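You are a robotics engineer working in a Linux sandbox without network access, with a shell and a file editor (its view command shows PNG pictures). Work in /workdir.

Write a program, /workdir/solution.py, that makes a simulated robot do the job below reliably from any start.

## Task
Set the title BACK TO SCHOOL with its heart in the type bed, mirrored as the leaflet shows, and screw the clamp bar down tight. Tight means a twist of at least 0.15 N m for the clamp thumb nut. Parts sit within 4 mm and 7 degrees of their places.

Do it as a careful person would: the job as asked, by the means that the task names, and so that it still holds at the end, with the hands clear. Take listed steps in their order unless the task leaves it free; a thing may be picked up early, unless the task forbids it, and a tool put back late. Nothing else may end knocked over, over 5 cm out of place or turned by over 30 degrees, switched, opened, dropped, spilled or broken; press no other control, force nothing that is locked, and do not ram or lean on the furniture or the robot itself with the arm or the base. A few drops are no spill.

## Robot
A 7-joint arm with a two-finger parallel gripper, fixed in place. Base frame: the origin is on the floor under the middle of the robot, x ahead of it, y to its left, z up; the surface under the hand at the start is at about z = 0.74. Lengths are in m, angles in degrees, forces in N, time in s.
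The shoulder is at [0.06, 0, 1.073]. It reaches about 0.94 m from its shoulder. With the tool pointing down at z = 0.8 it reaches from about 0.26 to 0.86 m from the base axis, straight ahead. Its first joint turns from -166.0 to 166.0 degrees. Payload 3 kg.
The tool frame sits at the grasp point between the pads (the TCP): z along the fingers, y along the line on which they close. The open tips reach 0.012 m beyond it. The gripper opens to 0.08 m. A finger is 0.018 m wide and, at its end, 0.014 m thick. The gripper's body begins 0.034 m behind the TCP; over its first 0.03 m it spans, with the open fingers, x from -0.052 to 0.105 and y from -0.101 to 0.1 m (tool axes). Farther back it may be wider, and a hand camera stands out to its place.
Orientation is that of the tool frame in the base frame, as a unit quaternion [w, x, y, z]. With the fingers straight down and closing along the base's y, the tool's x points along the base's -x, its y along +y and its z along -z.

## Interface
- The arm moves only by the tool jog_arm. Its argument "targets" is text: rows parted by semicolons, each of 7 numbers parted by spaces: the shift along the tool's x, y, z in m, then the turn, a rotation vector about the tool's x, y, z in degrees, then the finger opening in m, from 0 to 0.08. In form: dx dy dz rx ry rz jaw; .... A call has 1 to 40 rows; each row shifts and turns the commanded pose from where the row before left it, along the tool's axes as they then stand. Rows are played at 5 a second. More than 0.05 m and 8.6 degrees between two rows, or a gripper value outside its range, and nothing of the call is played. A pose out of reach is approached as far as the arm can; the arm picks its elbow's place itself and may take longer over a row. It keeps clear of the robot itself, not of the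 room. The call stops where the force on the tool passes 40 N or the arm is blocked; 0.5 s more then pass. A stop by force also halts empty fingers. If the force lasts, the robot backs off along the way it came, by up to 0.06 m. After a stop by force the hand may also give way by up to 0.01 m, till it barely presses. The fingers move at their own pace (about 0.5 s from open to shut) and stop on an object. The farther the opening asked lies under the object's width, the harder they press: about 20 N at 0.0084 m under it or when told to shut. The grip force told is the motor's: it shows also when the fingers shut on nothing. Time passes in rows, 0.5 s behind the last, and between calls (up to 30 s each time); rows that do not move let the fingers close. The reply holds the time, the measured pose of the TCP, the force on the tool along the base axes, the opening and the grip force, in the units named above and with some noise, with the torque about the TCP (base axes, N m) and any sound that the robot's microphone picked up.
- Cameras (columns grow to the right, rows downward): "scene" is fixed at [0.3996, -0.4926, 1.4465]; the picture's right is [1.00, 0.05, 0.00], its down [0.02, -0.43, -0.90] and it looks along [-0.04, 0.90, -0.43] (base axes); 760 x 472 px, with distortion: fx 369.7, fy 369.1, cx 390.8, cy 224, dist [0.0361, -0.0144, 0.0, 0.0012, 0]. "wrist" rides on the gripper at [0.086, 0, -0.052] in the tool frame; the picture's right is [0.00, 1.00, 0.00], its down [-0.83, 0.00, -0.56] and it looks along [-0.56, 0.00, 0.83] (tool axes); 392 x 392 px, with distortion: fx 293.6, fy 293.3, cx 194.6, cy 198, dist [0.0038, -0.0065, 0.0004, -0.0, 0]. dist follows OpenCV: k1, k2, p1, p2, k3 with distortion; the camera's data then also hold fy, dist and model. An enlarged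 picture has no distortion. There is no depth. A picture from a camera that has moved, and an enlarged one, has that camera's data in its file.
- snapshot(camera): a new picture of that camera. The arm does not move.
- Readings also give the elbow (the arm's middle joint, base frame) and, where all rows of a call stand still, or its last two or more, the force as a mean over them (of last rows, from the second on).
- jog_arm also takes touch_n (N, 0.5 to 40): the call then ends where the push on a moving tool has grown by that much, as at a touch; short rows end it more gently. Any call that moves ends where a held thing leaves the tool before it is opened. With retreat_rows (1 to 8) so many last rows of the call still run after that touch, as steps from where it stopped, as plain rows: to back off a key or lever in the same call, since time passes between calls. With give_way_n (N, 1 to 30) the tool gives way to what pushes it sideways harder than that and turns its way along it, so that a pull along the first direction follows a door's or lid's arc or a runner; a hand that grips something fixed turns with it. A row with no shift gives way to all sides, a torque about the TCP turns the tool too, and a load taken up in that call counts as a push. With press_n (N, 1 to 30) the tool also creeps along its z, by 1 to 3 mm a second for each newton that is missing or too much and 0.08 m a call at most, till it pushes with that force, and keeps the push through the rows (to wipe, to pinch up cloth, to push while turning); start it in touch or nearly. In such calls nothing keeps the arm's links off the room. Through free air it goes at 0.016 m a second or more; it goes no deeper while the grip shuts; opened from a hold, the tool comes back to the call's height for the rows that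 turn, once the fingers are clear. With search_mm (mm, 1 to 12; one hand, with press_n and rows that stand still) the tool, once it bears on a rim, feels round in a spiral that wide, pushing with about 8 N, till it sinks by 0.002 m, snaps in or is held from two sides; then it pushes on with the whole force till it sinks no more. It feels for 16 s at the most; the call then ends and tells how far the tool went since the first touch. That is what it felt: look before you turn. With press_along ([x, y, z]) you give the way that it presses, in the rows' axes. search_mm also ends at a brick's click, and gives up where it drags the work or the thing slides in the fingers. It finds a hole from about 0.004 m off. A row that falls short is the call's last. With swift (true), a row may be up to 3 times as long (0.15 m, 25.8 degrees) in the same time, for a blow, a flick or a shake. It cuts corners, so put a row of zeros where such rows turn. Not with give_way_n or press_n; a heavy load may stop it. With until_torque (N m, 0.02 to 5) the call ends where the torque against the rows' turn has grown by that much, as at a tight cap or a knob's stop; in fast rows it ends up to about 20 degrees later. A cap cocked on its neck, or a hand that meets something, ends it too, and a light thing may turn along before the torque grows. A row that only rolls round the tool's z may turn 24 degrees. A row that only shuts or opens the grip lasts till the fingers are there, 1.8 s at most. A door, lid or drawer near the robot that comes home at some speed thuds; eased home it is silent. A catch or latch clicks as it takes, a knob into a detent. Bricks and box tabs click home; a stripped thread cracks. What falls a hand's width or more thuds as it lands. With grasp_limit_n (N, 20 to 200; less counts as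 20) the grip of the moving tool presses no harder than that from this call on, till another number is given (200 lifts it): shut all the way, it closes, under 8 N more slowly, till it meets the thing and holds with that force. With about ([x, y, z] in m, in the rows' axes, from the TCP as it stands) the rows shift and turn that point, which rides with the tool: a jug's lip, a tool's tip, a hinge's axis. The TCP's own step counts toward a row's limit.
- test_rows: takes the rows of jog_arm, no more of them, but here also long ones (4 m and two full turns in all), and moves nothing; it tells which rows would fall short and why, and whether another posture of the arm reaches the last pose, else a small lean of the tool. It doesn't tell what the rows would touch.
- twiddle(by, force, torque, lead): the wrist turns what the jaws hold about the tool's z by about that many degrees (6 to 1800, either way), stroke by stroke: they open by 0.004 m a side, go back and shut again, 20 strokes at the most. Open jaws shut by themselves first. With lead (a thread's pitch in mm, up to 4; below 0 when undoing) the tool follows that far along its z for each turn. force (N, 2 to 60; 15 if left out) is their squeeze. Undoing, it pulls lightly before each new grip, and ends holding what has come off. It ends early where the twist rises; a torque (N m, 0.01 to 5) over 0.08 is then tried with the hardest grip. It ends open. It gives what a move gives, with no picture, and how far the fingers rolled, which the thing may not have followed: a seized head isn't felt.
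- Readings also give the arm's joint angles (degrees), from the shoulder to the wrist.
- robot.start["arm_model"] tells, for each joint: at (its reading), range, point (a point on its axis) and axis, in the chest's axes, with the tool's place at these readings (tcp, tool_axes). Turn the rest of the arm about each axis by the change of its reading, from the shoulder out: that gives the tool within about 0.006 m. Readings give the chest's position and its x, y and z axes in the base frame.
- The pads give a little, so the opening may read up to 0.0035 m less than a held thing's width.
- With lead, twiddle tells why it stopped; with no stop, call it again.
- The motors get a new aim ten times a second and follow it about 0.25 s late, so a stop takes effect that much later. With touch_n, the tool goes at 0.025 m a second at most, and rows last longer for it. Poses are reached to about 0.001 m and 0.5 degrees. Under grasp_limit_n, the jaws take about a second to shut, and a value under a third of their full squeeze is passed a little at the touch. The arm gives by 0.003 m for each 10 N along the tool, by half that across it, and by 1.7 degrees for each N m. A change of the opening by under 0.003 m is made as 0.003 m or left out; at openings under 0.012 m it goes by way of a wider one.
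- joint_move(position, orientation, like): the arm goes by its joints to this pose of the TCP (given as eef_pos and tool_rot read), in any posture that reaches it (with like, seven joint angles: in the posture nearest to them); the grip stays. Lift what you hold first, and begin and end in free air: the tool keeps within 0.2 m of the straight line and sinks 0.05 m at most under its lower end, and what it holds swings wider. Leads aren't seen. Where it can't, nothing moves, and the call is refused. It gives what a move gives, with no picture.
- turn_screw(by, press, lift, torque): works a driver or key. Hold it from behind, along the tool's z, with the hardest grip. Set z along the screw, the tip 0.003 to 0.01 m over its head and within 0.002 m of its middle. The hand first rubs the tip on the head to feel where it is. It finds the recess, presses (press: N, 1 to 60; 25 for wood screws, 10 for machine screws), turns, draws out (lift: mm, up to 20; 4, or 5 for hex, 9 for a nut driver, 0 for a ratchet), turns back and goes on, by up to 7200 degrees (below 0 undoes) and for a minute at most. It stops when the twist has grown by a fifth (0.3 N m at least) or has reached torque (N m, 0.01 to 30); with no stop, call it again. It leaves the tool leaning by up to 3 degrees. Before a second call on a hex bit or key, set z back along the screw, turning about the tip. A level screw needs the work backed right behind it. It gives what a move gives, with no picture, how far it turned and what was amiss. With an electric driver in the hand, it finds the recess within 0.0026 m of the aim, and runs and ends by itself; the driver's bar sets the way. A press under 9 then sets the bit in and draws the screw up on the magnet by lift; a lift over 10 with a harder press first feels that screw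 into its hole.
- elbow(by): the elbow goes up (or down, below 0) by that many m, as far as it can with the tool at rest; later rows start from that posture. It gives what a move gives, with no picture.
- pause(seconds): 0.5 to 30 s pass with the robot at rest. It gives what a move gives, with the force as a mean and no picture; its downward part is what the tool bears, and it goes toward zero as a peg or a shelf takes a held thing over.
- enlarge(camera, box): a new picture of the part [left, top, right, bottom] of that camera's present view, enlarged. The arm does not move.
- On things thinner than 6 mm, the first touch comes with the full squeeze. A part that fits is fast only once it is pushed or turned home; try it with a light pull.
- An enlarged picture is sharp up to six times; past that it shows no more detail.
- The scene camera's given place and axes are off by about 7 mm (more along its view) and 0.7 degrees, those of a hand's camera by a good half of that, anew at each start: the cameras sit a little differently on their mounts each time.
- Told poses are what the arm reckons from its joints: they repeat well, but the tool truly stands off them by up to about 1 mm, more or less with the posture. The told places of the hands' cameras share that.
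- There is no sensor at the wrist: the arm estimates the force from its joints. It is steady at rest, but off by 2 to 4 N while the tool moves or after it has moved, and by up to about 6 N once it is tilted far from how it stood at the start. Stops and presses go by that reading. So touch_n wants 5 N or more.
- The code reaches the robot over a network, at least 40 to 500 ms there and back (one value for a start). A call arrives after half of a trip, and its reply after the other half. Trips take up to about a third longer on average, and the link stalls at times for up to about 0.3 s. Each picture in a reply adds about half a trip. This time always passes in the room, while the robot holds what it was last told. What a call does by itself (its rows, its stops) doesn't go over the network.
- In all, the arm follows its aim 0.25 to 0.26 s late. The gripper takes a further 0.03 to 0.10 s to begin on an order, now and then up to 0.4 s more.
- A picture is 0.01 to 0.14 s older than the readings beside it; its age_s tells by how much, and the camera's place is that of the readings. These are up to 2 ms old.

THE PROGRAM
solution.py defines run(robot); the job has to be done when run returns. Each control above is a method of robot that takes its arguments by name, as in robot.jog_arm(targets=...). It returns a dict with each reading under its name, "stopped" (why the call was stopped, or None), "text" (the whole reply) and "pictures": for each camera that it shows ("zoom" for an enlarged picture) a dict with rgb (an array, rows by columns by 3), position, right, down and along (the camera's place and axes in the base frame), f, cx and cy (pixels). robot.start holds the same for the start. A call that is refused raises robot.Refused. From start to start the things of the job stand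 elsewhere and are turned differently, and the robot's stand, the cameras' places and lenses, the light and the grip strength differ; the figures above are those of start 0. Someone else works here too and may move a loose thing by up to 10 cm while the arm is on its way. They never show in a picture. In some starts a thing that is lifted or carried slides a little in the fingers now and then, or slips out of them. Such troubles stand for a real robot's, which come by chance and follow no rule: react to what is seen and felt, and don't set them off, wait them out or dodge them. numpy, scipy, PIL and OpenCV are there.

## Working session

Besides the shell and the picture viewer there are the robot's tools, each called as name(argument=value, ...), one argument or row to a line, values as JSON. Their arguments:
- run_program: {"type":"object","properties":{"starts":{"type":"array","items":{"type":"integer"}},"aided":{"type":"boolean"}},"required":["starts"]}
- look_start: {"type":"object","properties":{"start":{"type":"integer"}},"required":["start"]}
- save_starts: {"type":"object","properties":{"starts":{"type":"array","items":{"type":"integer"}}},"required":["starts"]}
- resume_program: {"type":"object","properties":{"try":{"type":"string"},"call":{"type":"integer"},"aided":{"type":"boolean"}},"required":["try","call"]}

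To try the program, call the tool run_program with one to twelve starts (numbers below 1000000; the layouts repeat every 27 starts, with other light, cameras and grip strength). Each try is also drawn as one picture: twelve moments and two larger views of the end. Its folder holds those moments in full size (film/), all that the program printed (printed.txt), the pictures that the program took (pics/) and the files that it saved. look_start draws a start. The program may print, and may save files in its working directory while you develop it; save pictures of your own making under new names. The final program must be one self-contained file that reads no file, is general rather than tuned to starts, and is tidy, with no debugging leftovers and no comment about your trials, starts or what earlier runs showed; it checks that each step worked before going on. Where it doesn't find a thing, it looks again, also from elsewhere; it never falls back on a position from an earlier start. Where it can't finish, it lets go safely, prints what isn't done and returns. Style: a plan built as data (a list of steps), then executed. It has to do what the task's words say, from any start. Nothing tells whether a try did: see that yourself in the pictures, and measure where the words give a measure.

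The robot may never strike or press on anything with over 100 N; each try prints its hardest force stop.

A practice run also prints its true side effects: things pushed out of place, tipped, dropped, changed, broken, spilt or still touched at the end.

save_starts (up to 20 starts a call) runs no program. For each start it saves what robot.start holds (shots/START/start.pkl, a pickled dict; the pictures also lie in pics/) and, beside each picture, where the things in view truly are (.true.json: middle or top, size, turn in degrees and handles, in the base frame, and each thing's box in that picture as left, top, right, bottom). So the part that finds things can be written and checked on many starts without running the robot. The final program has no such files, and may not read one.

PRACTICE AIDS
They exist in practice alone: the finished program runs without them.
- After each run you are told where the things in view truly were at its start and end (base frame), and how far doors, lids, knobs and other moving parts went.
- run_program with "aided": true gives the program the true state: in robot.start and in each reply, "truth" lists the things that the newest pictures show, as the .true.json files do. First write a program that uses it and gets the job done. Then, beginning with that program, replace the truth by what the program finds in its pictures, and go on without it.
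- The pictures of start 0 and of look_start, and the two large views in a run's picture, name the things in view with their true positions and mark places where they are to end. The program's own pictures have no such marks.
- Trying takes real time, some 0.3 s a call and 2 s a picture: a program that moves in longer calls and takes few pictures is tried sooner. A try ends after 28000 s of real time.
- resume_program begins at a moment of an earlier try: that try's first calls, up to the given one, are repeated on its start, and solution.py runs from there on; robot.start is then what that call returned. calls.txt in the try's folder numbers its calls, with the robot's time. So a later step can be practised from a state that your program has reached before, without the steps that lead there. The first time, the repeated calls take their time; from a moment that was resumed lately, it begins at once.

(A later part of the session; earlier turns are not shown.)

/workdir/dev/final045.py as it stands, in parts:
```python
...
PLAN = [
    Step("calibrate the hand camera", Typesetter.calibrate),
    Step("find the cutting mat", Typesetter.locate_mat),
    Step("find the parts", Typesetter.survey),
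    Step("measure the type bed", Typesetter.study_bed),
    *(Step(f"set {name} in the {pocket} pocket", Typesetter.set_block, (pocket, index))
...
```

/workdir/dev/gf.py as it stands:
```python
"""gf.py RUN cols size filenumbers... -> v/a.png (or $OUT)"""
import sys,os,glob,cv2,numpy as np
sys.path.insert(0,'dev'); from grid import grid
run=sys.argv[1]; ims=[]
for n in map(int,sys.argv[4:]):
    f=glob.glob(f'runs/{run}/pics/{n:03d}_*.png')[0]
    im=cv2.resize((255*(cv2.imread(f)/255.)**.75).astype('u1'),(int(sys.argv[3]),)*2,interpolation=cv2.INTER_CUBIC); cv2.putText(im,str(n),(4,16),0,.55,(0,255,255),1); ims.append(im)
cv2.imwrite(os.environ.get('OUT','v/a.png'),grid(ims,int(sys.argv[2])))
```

View /workdir/v/a.png

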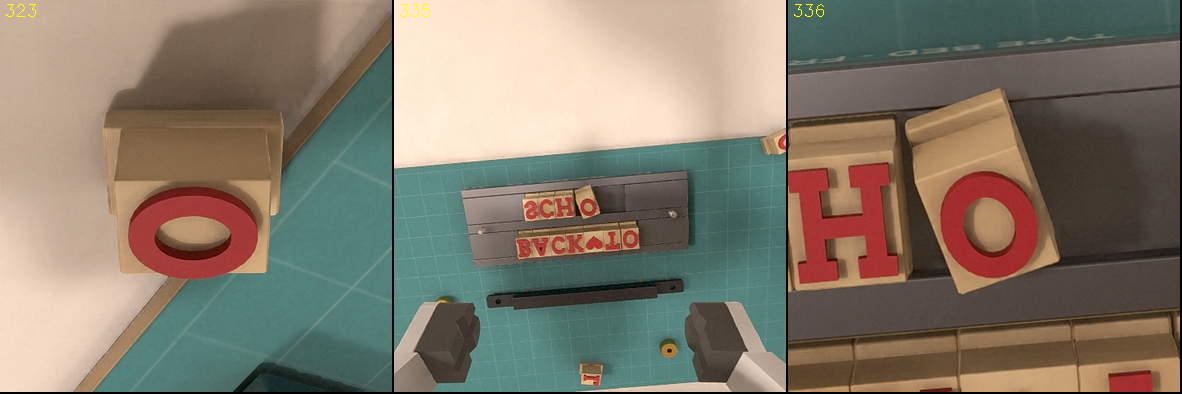

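View /workdir/v/b.png

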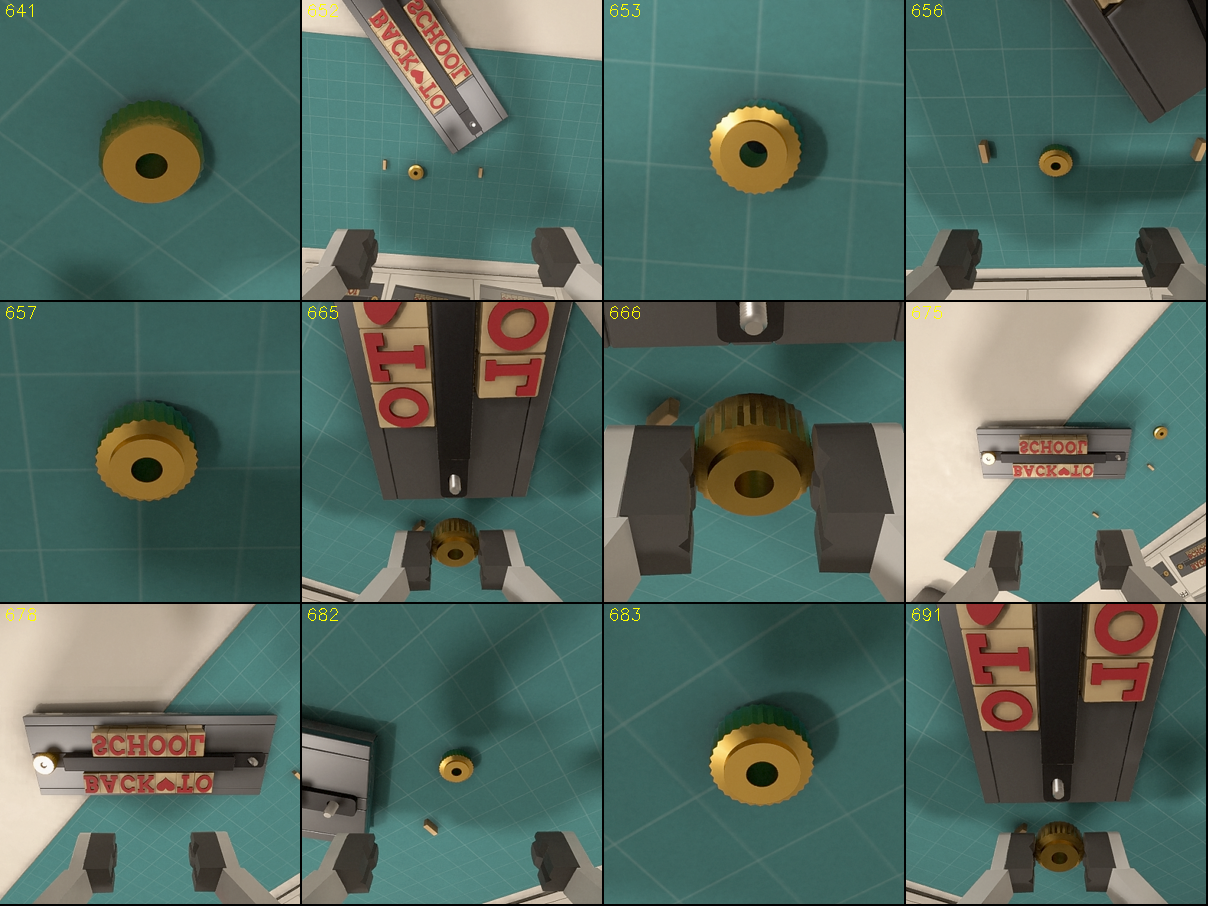

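```bash
cd /workdir
sed -n 1,233p src/40_shapes.py | awk '/^class Bed|^class Fingers/{skip=1} /^class (Shape|Block|Nut|Bar|Pinch)|^[A-Z]+ =|^def /{skip=0} !skip'
```

```text
# --------------------------------------------------------------------------------------
# Shapes: the solid boxes of each thing, and the edges that an eye sees of it
# --------------------------------------------------------------------------------------


class Pinch:
    """Two opposite faces of a box (mm) that the pads may take, and a box whose faces they must keep off."""

    def __init__(self, axis, box, keep_off=None):
        self.axis = np.eye(3)[axis]
        self.centre, self.width = np.mean(box, axis=0) * MM, np.ptp(box, axis=0)[axis] * MM
        self.faces = self._faces(axis, *box)
        self.keep_off = np.vstack(self._faces(axis, *keep_off)) if keep_off else np.zeros((0, 3))

    @staticmethod
    def _faces(axis, low, high):
        steps = [np.arange(a + 0.5, b, 1.0) for a, b in zip(low, high)]
        return MM * np.array([list(itertools.product(*steps[:axis], [at], *steps[axis + 1:]))
                              for at in (low[axis], high[axis])])


class Shape:
    name = "thing"
    twins = (np.eye(4),)  # turns that leave it looking the same
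    # By how much the pads may be out of square with its faces (roll, skew) and still take it.
    misfits = tuple(itertools.product((0, -6, 6, -12, 12, -17, 17, -20, 20), (0, -12, 12, -22, 22, -27, 27)))

    def __init__(self, boxes):
        self.boxes = np.array(boxes, float) * MM
        self.corners = np.vstack([box_corners(*box) for box in self.boxes])
        self.middle = (self.corners.min(0) + self.corners.max(0)) / 2

    @staticmethod
    def box_lines(boxes, eye, bevel=BEVEL):
        return [ends - bevel * MM * (a + b) for box in boxes for ends, a, b in box_edges(*box)
                if max(unit(eye - ends[0]) @ a, unit(eye - ends[0]) @ b) > 0.05]

    @staticmethod
    def unhidden(samples, boxes, eye, skin=2 * BEVEL * MM):
        points, tangents = samples
        hidden = np.any([behind_box(points, eye, low + skin, high - skin) for low, high in boxes], axis=0)
        return points[~hidden], tangents[~hidden]

    def grooves(self, _eye):
        return along_lines([], MM)

    def borders(self, _eye):
        return along_lines([], MM)

    def up(self, _pose):
        """Which of its axes is to point up when it is set down from this pose."""
        return Z

    def at(self, pose, margin=0.0):
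        return [(pose, low - margin, high + margin) for low, high in self.boxes]

    def resting(self, rotation, point):
        """The pose in which it stands, turned so, with its middle over a point of the floor."""
        middle, lowest = rotation @ self.middle, (self.corners @ rotation[2]).min()
        return pose_of(point - [middle[0], middle[1], lowest], rotation)


def cylinder_sides(centre, radius, low, high, eye):
    aside = radius * unit(np.cross(Z, eye - centre))
    return [(centre + side * aside + low * Z, centre + side * aside + high * Z) for side in (-1, 1)]


class Block(Shape):
    def __init__(self, name):
        self.name = name
        self.loops = [np.array([[*map(int, pair.split(",")), 0] for pair in loop.split()]) * 0.1 * MM
                      for loop in GLYPHS[name].split("|")]
        inked = np.ptp(self.loops[0][:, 0]) / 2 / MM
        half = inked + SIDE_BEARING
        self.width = 2 * half * MM
        foot = (-half, -FOOT_HALF, 0), (half, FOOT_HALF, FOOT_TOP)
        body = (-half, -BODY_HALF, FOOT_TOP), (half, BODY_HALF, BODY_TOP)
        super().__init__([foot, body, ((-inked, -10, BODY_TOP), (inked, 10, GLYPH_TOP))])
        self.pinches = [Pinch(1, body, keep_off=foot), Pinch(0, ((-half, -BODY_HALF, 2), body[1]))]
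        if name == "O":
            self.twins = (np.eye(4), HALF_TURN)
        self.ink = cv2.fillPoly(np.zeros((301, 301), np.uint8), [self._cells(loop) for loop in self.loops], 1)
        lines = [line for loop in self.loops for line in zip(loop, np.roll(loop, -1, axis=0))]
        self.rim, tangents = along_lines(lines, 0.8 * MM, 0.2 * MM)
        normals = np.cross(tangents, Z)
        self.outward = np.where(self._inked(self.rim + 0.3 * MM * normals)[:, None], -normals, normals)

    @staticmethod
    def _cells(points):
        return np.clip(np.round(points[:, :2] / (0.1 * MM)) + 150, 0, 300).astype(np.int32)

    def _inked(self, points):
        cells = self._cells(points)
        return self.ink[cells[:, 1], cells[:, 0]] > 0

    def borders(self, eye):
        """Where red meets wood: at the foot of the walls that face the eye, else at their top."""
        way = eye - self.rim - BODY_TOP * MM * Z
        slope = way / np.maximum(way[:, 2:], 1e-4)
        facing = ((slope * self.outward).sum(1) > 0)[:, None]
        seen = unit(way)[:, 2] > 0.1
        for rise in (0.7, 1.4, 2.0):
            seen &= ~self._inked(self.rim + MM * (0.4 * self.outward + np.where(facing, rise, -rise) * slope))
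        points = self.rim + np.where(facing, BODY_TOP, GLYPH_TOP) * MM * Z
        return points[seen], np.cross(Z, self.outward[seen])

    def edges(self, eye):
        return self.unhidden(along_lines(self.box_lines(self.boxes[:2], eye), 1.2 * MM, MM), self.boxes, eye)


class Bar(Shape):
    name = "bar"
    twins = (np.eye(4), HALF_TURN)
    misfits = tuple(itertools.product((-6, -3, 3, 6, *range(-45, 46, 9)), (0, -8, 8)))

    def __init__(self):
        x, y = BAR_HALF
        super().__init__([((-x, -y, 0), (x, y, TAB_TOP)), ((-BACK_HALF, -y, 0), (BACK_HALF, y, BAR_TOP))])
        self.pinches = [Pinch(axis, ((at - 12, -y, 0), (at + 12, y, BAR_TOP))) for axis in (1, 2) for at in (0, 20)]

    def up(self, pose):
        return max((Z, Y, -Y, -Z), key=lambda axis: pose[2, :3] @ axis)

    def askew(self, pose):
        """Whether it leans on something rather than lying on one of its faces."""
        return angle_between(pose[:3, :3] @ self.up(pose), Z) > 15

    def rolled(self, pose):
        """The poses in which it may lie along the same line, on a face or an edge, as high as in this one."""
        level, foot = turn(Z, heading(pose[:3, 0])), apply(pose, self.middle) - self.middle[2] * Z
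        level = swing(level[:, 0], pose[:3, 0]) @ level
        return [pose_of(foot, level) @ self.resting(turn(X, roll), 0 * Z) for roll in range(0, 360, 45)]

    def edges(self, eye):
        """The long edges of its back are sampled thinly, since they tell nothing of where it lies lengthwise."""
        points, tangents = along_lines(self.box_lines(self.boxes[:1], eye, 0), 2 * MM, 2 * MM)
        on_tab = np.abs(points[:, 0]) > BACK_HALF * MM
        back = self.box_lines(self.boxes[1:], eye, BACK_BEVEL)
        sides = along_lines([(a, b) for a, b in back if b[0] > a[0]], 6 * MM, MM)
        steps = along_lines([(a, b) for a, b in back if b[0] == a[0] and b[2] > TAB_TOP * MM], 1.5 * MM, MM)
        holes = [along_circle(np.array([at, 0, z]) * MM, HOLE_RADIUS * MM, 24)
                 for at in (-STUD_X, STUD_X) for z in (0, TAB_TOP)]
        samples = joined((points[on_tab], tangents[on_tab]), sides, steps, *holes)
        return self.unhidden(samples, self.boxes, eye, (BACK_BEVEL + 0.05) * MM)


class Nut(Shape):
    name = "nut"
    twins = tuple(pose_of(rotation=turn(Z, yaw)) for yaw in range(0, 360, 15))
    misfits = ((0, 0),)

    def __init__(self):
        super().__init__([((-NUT_RADIUS, -NUT_RADIUS, 0), (NUT_RADIUS, NUT_RADIUS, NUT_TOP))])
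        self.corners = np.vstack([along_circle(z * MM * Z, NUT_RADIUS * MM, 16)[0] for z in (0, NUT_TOP)])
        self.pinches = [Pinch(1, ((-6, -NUT_RADIUS, 0), (6, NUT_RADIUS, NUT_TOP)))]

    def edges(self, eye):
        top = NUT_TOP * MM * Z
        points, tangents = along_circle(NUT_COLLAR * MM * Z, (NUT_RADIUS - 0.15) * MM, 48)
        near = (unit(points) * unit(eye - points)).sum(1) > 0.15
        sides = cylinder_sides(np.zeros(3), NUT_RADIUS * MM, NUT_COLLAR * MM, (NUT_TOP - 1) * MM, eye)
        return joined(along_circle(top, NUT_FACE * MM, 48), along_circle(top, NUT_BORE * MM, 32),
                      (points[near], tangents[near]), along_lines(sides, MM, 0.5 * MM))


class Mat(Shape):
    def __init__(self):
        x, y = MAT_HALF
        super().__init__([((-x, -y, 0), (x, y, MAT_TOP))])

    def edges(self, _eye):
        return along_lines([ends for ends, a, b in box_edges(*self.boxes[0]) if (a + b)[2] > 0], 8 * MM, 5 * MM)


def finger_boxes(opening):
    return [np.sort((np.multiply(box, MM) + opening / 2 * Y) * [1, side, 1], axis=0)
            for box in FINGER_BOXES for side in (-1, 1)]


BLOCKS = {name: Block(name) for name in GLYPHS}
BED, BAR, NUT, MAT = Bed(), Bar(), Nut(), Mat()
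HAND = Shape(HAND_BOXES)
HAND_COMING = Shape(HAND_BOXES - np.outer((APPROACH / MM, 0), Z))  # what it sweeps on its way in
REST = Shape([((-4.5, -9.5, 0), (4.5, 9.5, 8.5))])  # one of the wooden rests of the bar, square to the mat
LUMP = Shape([((-17, -17, 0), (17, 17, 26))])  # anything that has not been recognised
```

```bash
cd /workdir && awk '/^def find_mat|^def steel|^def fit_steel|^def find_rests/{skip=1} /^class |^def recognise|^def fit_nut|^def levelled|^def fit_block|^def small|^def patches/{skip=0} !skip' src/45_finding.py; sed -n 75,274p src/60_looking.py | awk '/def find_bed|def find_bar|def side_view/{skip=1} /def (glance|look|identify|examine|find|look_around|survey|note_|sight|add)[a-z_]*\(/ && !/find_b/{skip=0} !skip'
```

```text
# --------------------------------------------------------------------------------------
# Recognising things in pictures
# --------------------------------------------------------------------------------------


@dataclass(eq=False)
class Thing:
    shape: Shape
    pose: np.ndarray
    match: float = 1.0  # how well the picture bore it out, 0 to 1
    legible: bool = True  # false for a block whose letter faces away
    placed: bool = False
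    snags: tuple = ()  # the tool rotations in which the fingers have failed to take it where it lies

    @property
    def middle(self):
        return apply(self.pose, self.shape.middle)

    @property
    def corners(self):
        return apply(self.pose, self.shape.corners)

    @property
    def boxes(self):
        return self.shape.at(self.pose)


class Patch:
    """The red and the wooden pixels around a point, for comparing with a block's silhouette."""

    def __init__(self, view, point, cells):
        self.view, self.cells = view, cells
        self.step = 0.056 * view.scale(point) / cells
        self.origin = view.project(point) - self.step * cells / 2
        pixels = self.origin + self.step * np.dstack(np.meshgrid(*[np.arange(cells)] * 2))
        self.red, self.whole, hidden = (sample(mask.astype(np.float32), pixels) > 0.5
                                        for mask in (view.red, view.red | view.wood, view.outline(view.screens)))
        self.shown = ~hidden & ((pixels >= 0) & (pixels < view.size)).all(2)
        self.whole = self._middle_part(self.whole & self.shown)
        self.red &= self.whole
        self.red_weight = min(0.7, 12 * self.red.mean() + 0.05)

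    def _middle_part(self, mask):
        brush = np.ones((self.cells // 30 | 1,) * 2, np.uint8)
        solid = cv2.morphologyEx(mask.astype(np.uint8), cv2.MORPH_CLOSE, brush)
        count, labels = cv2.connectedComponents(cv2.morphologyEx(solid, cv2.MORPH_OPEN, brush))
        inner = labels[self.cells // 3:-self.cells // 3, self.cells // 3:-self.cells // 3]
        return (labels == 1 + np.bincount(inner.ravel(), minlength=count + 1)[1:].argmax()) & self.shown

    def _fixed(self, pose, points):
        return np.round((self.view.project(apply(pose, points)) - self.origin) / self.step * 16).astype(np.int32)

    def paint(self, block, pose):
        canvas = np.zeros((self.cells, self.cells), np.uint8)
        layers = [([cv2.convexHull(self._fixed(pose, block.corners[k:k + 8]))], 1) for k in (0, 8)]
        foot, top = ([self._fixed(pose, loop + z * MM * Z) for loop in block.loops] for z in (BODY_TOP, GLYPH_TOP))
        layers += [([a + (b - a) * k // 4 for a, b in zip(foot, top)], 2) for k in range(5)]
        for outlines, colour in layers if facing(self.view, pose) > 0 else layers[::-1]:
            cv2.fillPoly(canvas, outlines, colour, shift=4)
        return (canvas == 2) & self.shown, (canvas > 0) & self.shown

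    def centred(self, block, pose):
        """The pose shifted, at its height, until the silhouette lies on what is seen."""
        layer = 0 if facing(self.view, pose) > 0.3 else 1
        moments = [cv2.moments(masks[layer].view(np.uint8), True)
                   for masks in ((self.red, self.whole), self.paint(block, pose))]
        if not (moments[0]["m00"] and moments[1]["m00"]):
            return pose
        seen, painted = (np.array([m["m10"], m["m01"]]) / m["m00"] for m in moments)
        middle = apply(pose, block.middle)
        moved = self.view.onto_plane(self.view.project(middle) + self.step * (seen - painted), middle)
        return shifted(pose, moved - middle)

    def likeness(self, block, pose):
        slack = 0.004 * self.cells**2
        red, whole = ((np.count_nonzero(a & b) + slack) / (np.count_nonzero(a | b) + slack)
                      for a, b in zip(self.paint(block, pose), (self.red, self.whole)))
        return self.red_weight * red + (1 - self.red_weight) * whole


def facing(view, pose):
    """The cosine of the angle under which a view sees a block's letter."""
    return unit(view.eye - apply(pose, GLYPH_TOP * MM * Z)) @ pose[:3, 2]


def standing(ups, step):
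    return [turn(Z, yaw) @ (swing(up, Z) if np.any(up[:2]) else turn(X, 90 - 90 * up[2]))
            for up in np.array(ups, float) for yaw in range(0, 360, step)]


UPRIGHT = standing([Z], 8)
TIPPED = standing([turn(Z, way) @ turn(X, 20) @ Z for way in range(0, 360, 45)], 12)
TOPPLED = standing([up for up in itertools.product((-1, 0, 1), repeat=3) if 0 < np.count_nonzero(up) < 3], 12)
GOOD_MATCH, FAIR_MATCH = 0.78, 0.62
ROUGH_FIT, FINE_FIT = (4, 2.5, 1.5, 1), (0.7, 0.5, 0.4, 0.3, 0.3)


def fit_block(view, block, guess, spreads=(1.5, 0.9, 0.5, 0.3, 0.2)):
    pose, support = fit_edges([view], block, guess, (6, 6, 6, 8, 8, 8), spreads)
    likeness = Patch(view, apply(pose, block.middle), 224).likeness(block, pose)
    return Thing(block, pose, (likeness + support) / 2, bool(facing(view, pose) > 0.4))


def polish(view, thing):
    """Fits a block again from poses rocked about its letter, for as long as that does better."""
    top = pose_of(GLYPH_TOP * MM * Z)
    rocks = [top @ pose_of(rotation=turn(turn(Z, way) @ X, 7)) @ inv(top) for way in range(0, 360, 60)]
    while True:
        best = max((fit_block(view, thing.shape, thing.pose @ rock, (0.6, 0.4, 0.3, 0.2)) for rock in rocks),
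                   key=lambda fit: fit.match)
        if best.match < thing.match + 0.005:
            return thing
        thing = best


def reread(view, thing):
    """Tries every letter, both ways up, in a block's place."""
    fits = [fit_block(view, block, thing.pose @ way, (0.4, 0.2, 0.12))
            for block in BLOCKS.values() for way in (np.eye(4), HALF_TURN)]
    return max(fits, key=lambda fit: fit.match)


def recognise_block(view, ground, blocks):
    """The block, out of these, that best explains what stands over a point of the floor."""
    patch, best = Patch(view, ground + 0.013 * Z, 84), None
    for rotations in (UPRIGHT, TIPPED, TOPPLED):
        guesses = [(block, patch.centred(block, block.resting(rotation, ground)))
                   for block in blocks for rotation in rotations]
        guesses.sort(key=lambda guess: -patch.likeness(*guess))
        fits = sorted((fit_block(view, *guess) for guess in guesses[:16]), key=lambda fit: -fit.match)
        best = max([polish(view, fit) for fit in fits[:2]] + [best] * bool(best), key=lambda fit: fit.match)
        if best.match > GOOD_MATCH and best.legible:
            break
    return best


def recognise_nut(view, ground):
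    rotations = [np.eye(3)] + [turn(Z, yaw) @ turn(X, tilt) for tilt in (20, 90) for yaw in range(0, 360, 30)]
    fits = [fit_nut(view, NUT.resting(rotation, ground)) for rotation in rotations]
    return max(fits, key=lambda fit: fit.match + 0.05 * fit.pose[2, 2] ** 20)


def fit_nut(view, guess):
    pose, support = fit_edges([view], NUT, guess, (6, 6, 6, 5, 5, 0.1), (2.5, 1.5, 0.9, 0.5, 0.3, 0.2))
    ring = apply(pose, along_circle(NUT_TOP * MM * Z, 0.85 * NUT_FACE * MM, 36)[0])
    ring = ring[view.shows(ring)]
    brass = sample((view.brass | view.glare).astype(np.float32), view.project(ring)[None]).mean() if len(ring) else 0
    return Thing(NUT, pose, 0.7 * support + 0.3 * brass)


        guesses = [mat @ pose_of(x * MM * X) for x in range(-120, 121, 30)]  # the scene camera may miss one end
        mat, support = best_fit(views, MAT, guesses, (20, 20, 0.01, 0.001, 0.001, 3), (20, 12, 6, 3, 1.5))
        note("mat", md(inv(self.bench.mat) @ mat), support)  # DEV
        if support < 0.5:
            raise Setback("the hand camera does not find the mat's edges")
        self.bench.mat = mat
        self.arm.cast += np.median(np.concatenate([view.warmth[view.teal] for view in views])) + 0.04

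    def survey(self):
        """Looks over the whole work area, each time from somewhat different places."""
        bench = self.bench
        bench.things = [thing for thing in bench.things if thing.placed or thing in (self.held, bench.bed)]
        aside = 0.04 * np.sin(2.0 * self.surveys)
        self.surveys += 1
        side = np.sign(apply(inv(bench.mat), self.arm.pose[:3, 3])[0])
        views = []
        for x, y in ((1, -0.22), (0, -0.22), (-1, -0.22), (-1, 0.05), (0, 0.05), (1, 0.05)):
            target = apply(bench.mat, [0.3 * side * x + aside, y + aside / 2, 0])
            self.face(target, 0.38, heading(bench.mat[:3, 1]) + 500 * aside, 10 + 10 * (y > 0))
            views.append(self.glance())
        self.find_bed(views)
        self.find_bar(views)

    def look(self, points=None, margin=0.0):
        view = self.arm.look(points, margin)
        return view.behind(self.held.shape.at(view.tool @ inv(self.grip), 2 * MM)) if self.held else view

    def glance(self):
        """Takes in the whole view, and brings what is known of the small things up to date."""
        view = self.look()
        self.forget_missing(view)
        self.name_new(view)
        return view

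    def forget_missing(self, view):
        bench = self.bench
        for thing in list(bench.things):
            if thing.placed or thing is self.held or thing.shape in (BED, BAR, REST):
                continue
            plain = view.shows(thing.corners).all() and view.behind(bench.boxes([thing])).shows(thing.middle)[0]
            if plain and view.warm[view.outline(thing.boxes)].mean() < 0.25:
                note("gone", thing)  # DEV
                bench.forget(thing)

    def name_new(self, view):
        """Enters what stands at each red, brass or wooden patch (of so many square mm) that nothing known explains."""
        bench = self.bench
        wood = view.wood & ~view.outline(bench.mat_rim())
        for mask, least in ((view.red, 12), (view.brass, 80), (wood, 60)):
            for blob in blobs(mask & ~view.outline(view.screens), 4):
                seed = view.onto_plane(blob.mean(0), (TABLE + 0.018) * Z)
                pixel = view.scale(seed) * MM
                if len(blob) < least * pixel**2 or not self.in_plain_sight(view, seed):
                    continue
                fresh = view.warm & ~view.outline(bench.boxes([self.held, bench.bed, *bench.loose(REST)], 4 * MM))
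                if fresh[blob[:, 1], blob[:, 0]].mean() < 0.5:
                    continue
                near = np.argwhere(fresh)[:, ::-1]
                near = near[norm(near - blob.mean(0), axis=1) < 22 * pixel]
                small = mask is wood and len(near) < 330 * pixel**2
                ground = bench.floor(view.onto_plane(near.mean(0), bench.floor(seed) + (4 if small else 10) * MM * Z))
                if not small and self.in_plain_sight(view, ground + 12 * MM * Z):
                    self.add(self.identify(ground))
                elif small and ground[2] > TABLE:
                    self.add(Thing(REST, pose_of(ground, bench.mat[:3, :3])))

    def in_plain_sight(self, view, point):
        around = np.vstack([along_circle(point + rise * MM * Z, 18 * MM, 8)[0] for rise in (-8, 8)])
        return (self.bench.in_work_area(point) and view.scale(point) > 500 and unit(view.eye - point)[2] > 0.5
                and view.shows(around).all() and view.behind(self.bench.fixtures()).shows(point)[0])

    def close_up(self, point, thing=None):
        """An enlarged picture of what stands at a point, with the blocks and nuts around it screened off."""
        around = [other for other in self.bench.things if isinstance(other.shape, (Block, Nut))
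                  and other not in (thing, self.held) and norm(other.middle - point) > 0.013]
        return self.look(point, 0.032).behind([box for other in around for box in other.boxes])

    def identify(self, ground):
        view = self.close_up(ground + 0.012 * Z)
        over = view.outline(LUMP.at(pose_of(ground))) & ~view.outline(view.screens)
        if view.brass[over].sum() > 80 * (view.scale(ground) * MM) ** 2 > 2 * view.red[over].sum():
            thing = recognise_nut(view, ground)
        else:
            thing = recognise_block(view, ground, BLOCKS.values())
        note("identify", thing)  # DEV
        if thing.match > FAIR_MATCH and norm(thing.middle - ground) < 0.04:
            return self.bench.ground(thing, view.eye)
        return Thing(LUMP, pose_of(ground), 0.0, legible=False)

    def add(self, new):
        """Enters a thing in place of what was thought to stand there."""
        same = [thing for thing in self.bench.standing_with(new) if thing is not self.held]
        if not any(thing.placed for thing in same) and not (same and new.shape is REST):
            self.bench.forget(*same)
            self.bench.things.append(new)

    def examine(self, thing, side_views):
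        """Measures a thing from close by, and the bar in side views as well; tells whether it is still there."""
        wide = self.glance()
        if thing not in self.bench.things:
            return False
        if thing.shape is BAR:
            views = [view.behind(self.bench.boxes([thing, self.bench.bed])) for view in side_views + [wide]]
            seen = max((fit_steel(views, BAR, shifted(guess, rise * MM * Z), ROUGH_FIT + FINE_FIT)
                        for guess in BAR.rolled(thing.pose) for rise in (-6, 0, 6)), key=lambda fit: fit.match)
        else:
            view, ground = self.close_up(thing.middle, thing), self.bench.floor(thing.middle)
            if thing.shape is NUT:
                seen = max(fit_nut(view, thing.pose), recognise_nut(view, ground), key=lambda fit: fit.match)
            else:
                seen = polish(view, fit_block(view, thing.shape, thing.pose))
                if seen.match < GOOD_MATCH or not thing.legible:
                    seen = max(seen, recognise_block(view, ground, BLOCKS.values()), key=lambda fit: fit.match)
                seen = reread(view, seen)
        note("examine", seen, md(inv(thing.pose) @ seen.pose))  # DEV
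        if seen.match < FAIR_MATCH:
            self.bench.forget(thing)
            return False
        thing.shape, thing.pose, thing.legible = seen.shape, levelled(seen.pose, 1.2), seen.legible
        if thing.shape in (BAR, NUT):
            self.bench.ground(thing, wide.eye, 3 * MM)
        if thing.shape is not BAR:
            self.find_rests(view, thing)
        return True

    def find_rests(self, view, thing):
        """Enters the wooden rests that stand so near a thing that only a close-up tells them from it."""
        bench = self.bench
        known = view.outline(bench.boxes([thing], 4 * MM) + view.screens + bench.mat_rim()).astype(np.uint8)
        cv2.fillConvexPoly(known, cv2.convexHull(view.project(thing.corners).astype(np.int32)), 1)
        pixel = view.scale(thing.middle) * MM
        warm = ((view.wood | view.red) & (view.redness > 0.05) & (known == 0)).astype(np.uint8)
        for blob in blobs(cv2.morphologyEx(warm, cv2.MORPH_OPEN, np.ones((int(2.5 * pixel) | 1,) * 2)), 25 * pixel**2):
            ground = bench.floor(view.onto_plane(blob.mean(0), bench.floor(thing.middle) + 6 * MM * Z))
            if ground[2] > TABLE and len(blob) < 300 * pixel**2 and not view.red[blob[:, 1], blob[:, 0]].any():
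                note("rest beside", thing, ground * 1000)  # DEV
                bench.things.append(Thing(REST, pose_of(ground, bench.mat[:3, :3])))

    def find(self, shape):
        """The nearest loose thing that is, or may be, of this shape; looks further afield until there is one."""
        def candidates():
            sure = [thing for thing in self.bench.loose(shape) if thing.legible]
            unread = [thing for thing in self.bench.things if isinstance(thing.shape, Block) and not thing.legible]
            return sure or (self.bench.loose(shape) or unread) * isinstance(shape, Block)

        for search in (self.look_around, self.visit_lumps, self.survey, self.visit_lumps):
            if not candidates():
                search()
        if not candidates():
            raise Setback(f"the {shape.name} is nowhere to be seen")
        return min(candidates(), key=lambda thing: norm(thing.middle - self.bench.bed.middle))

    def look_around(self):
        """Looks down, from higher up, on the place under the hand."""
        below = self.bench.floor(self.arm.pose[:3, 3])
        self.face(below, 0.33, bearing(below), 12)
        self.find_bar([self.glance()])

    def visit_lumps(self):
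        for lump in self.bench.loose(LUMP):
            self.face(lump.middle, 0.2, bearing(lump.middle) + 50, 25)
            self.bench.forget(lump)
            self.glance()
```

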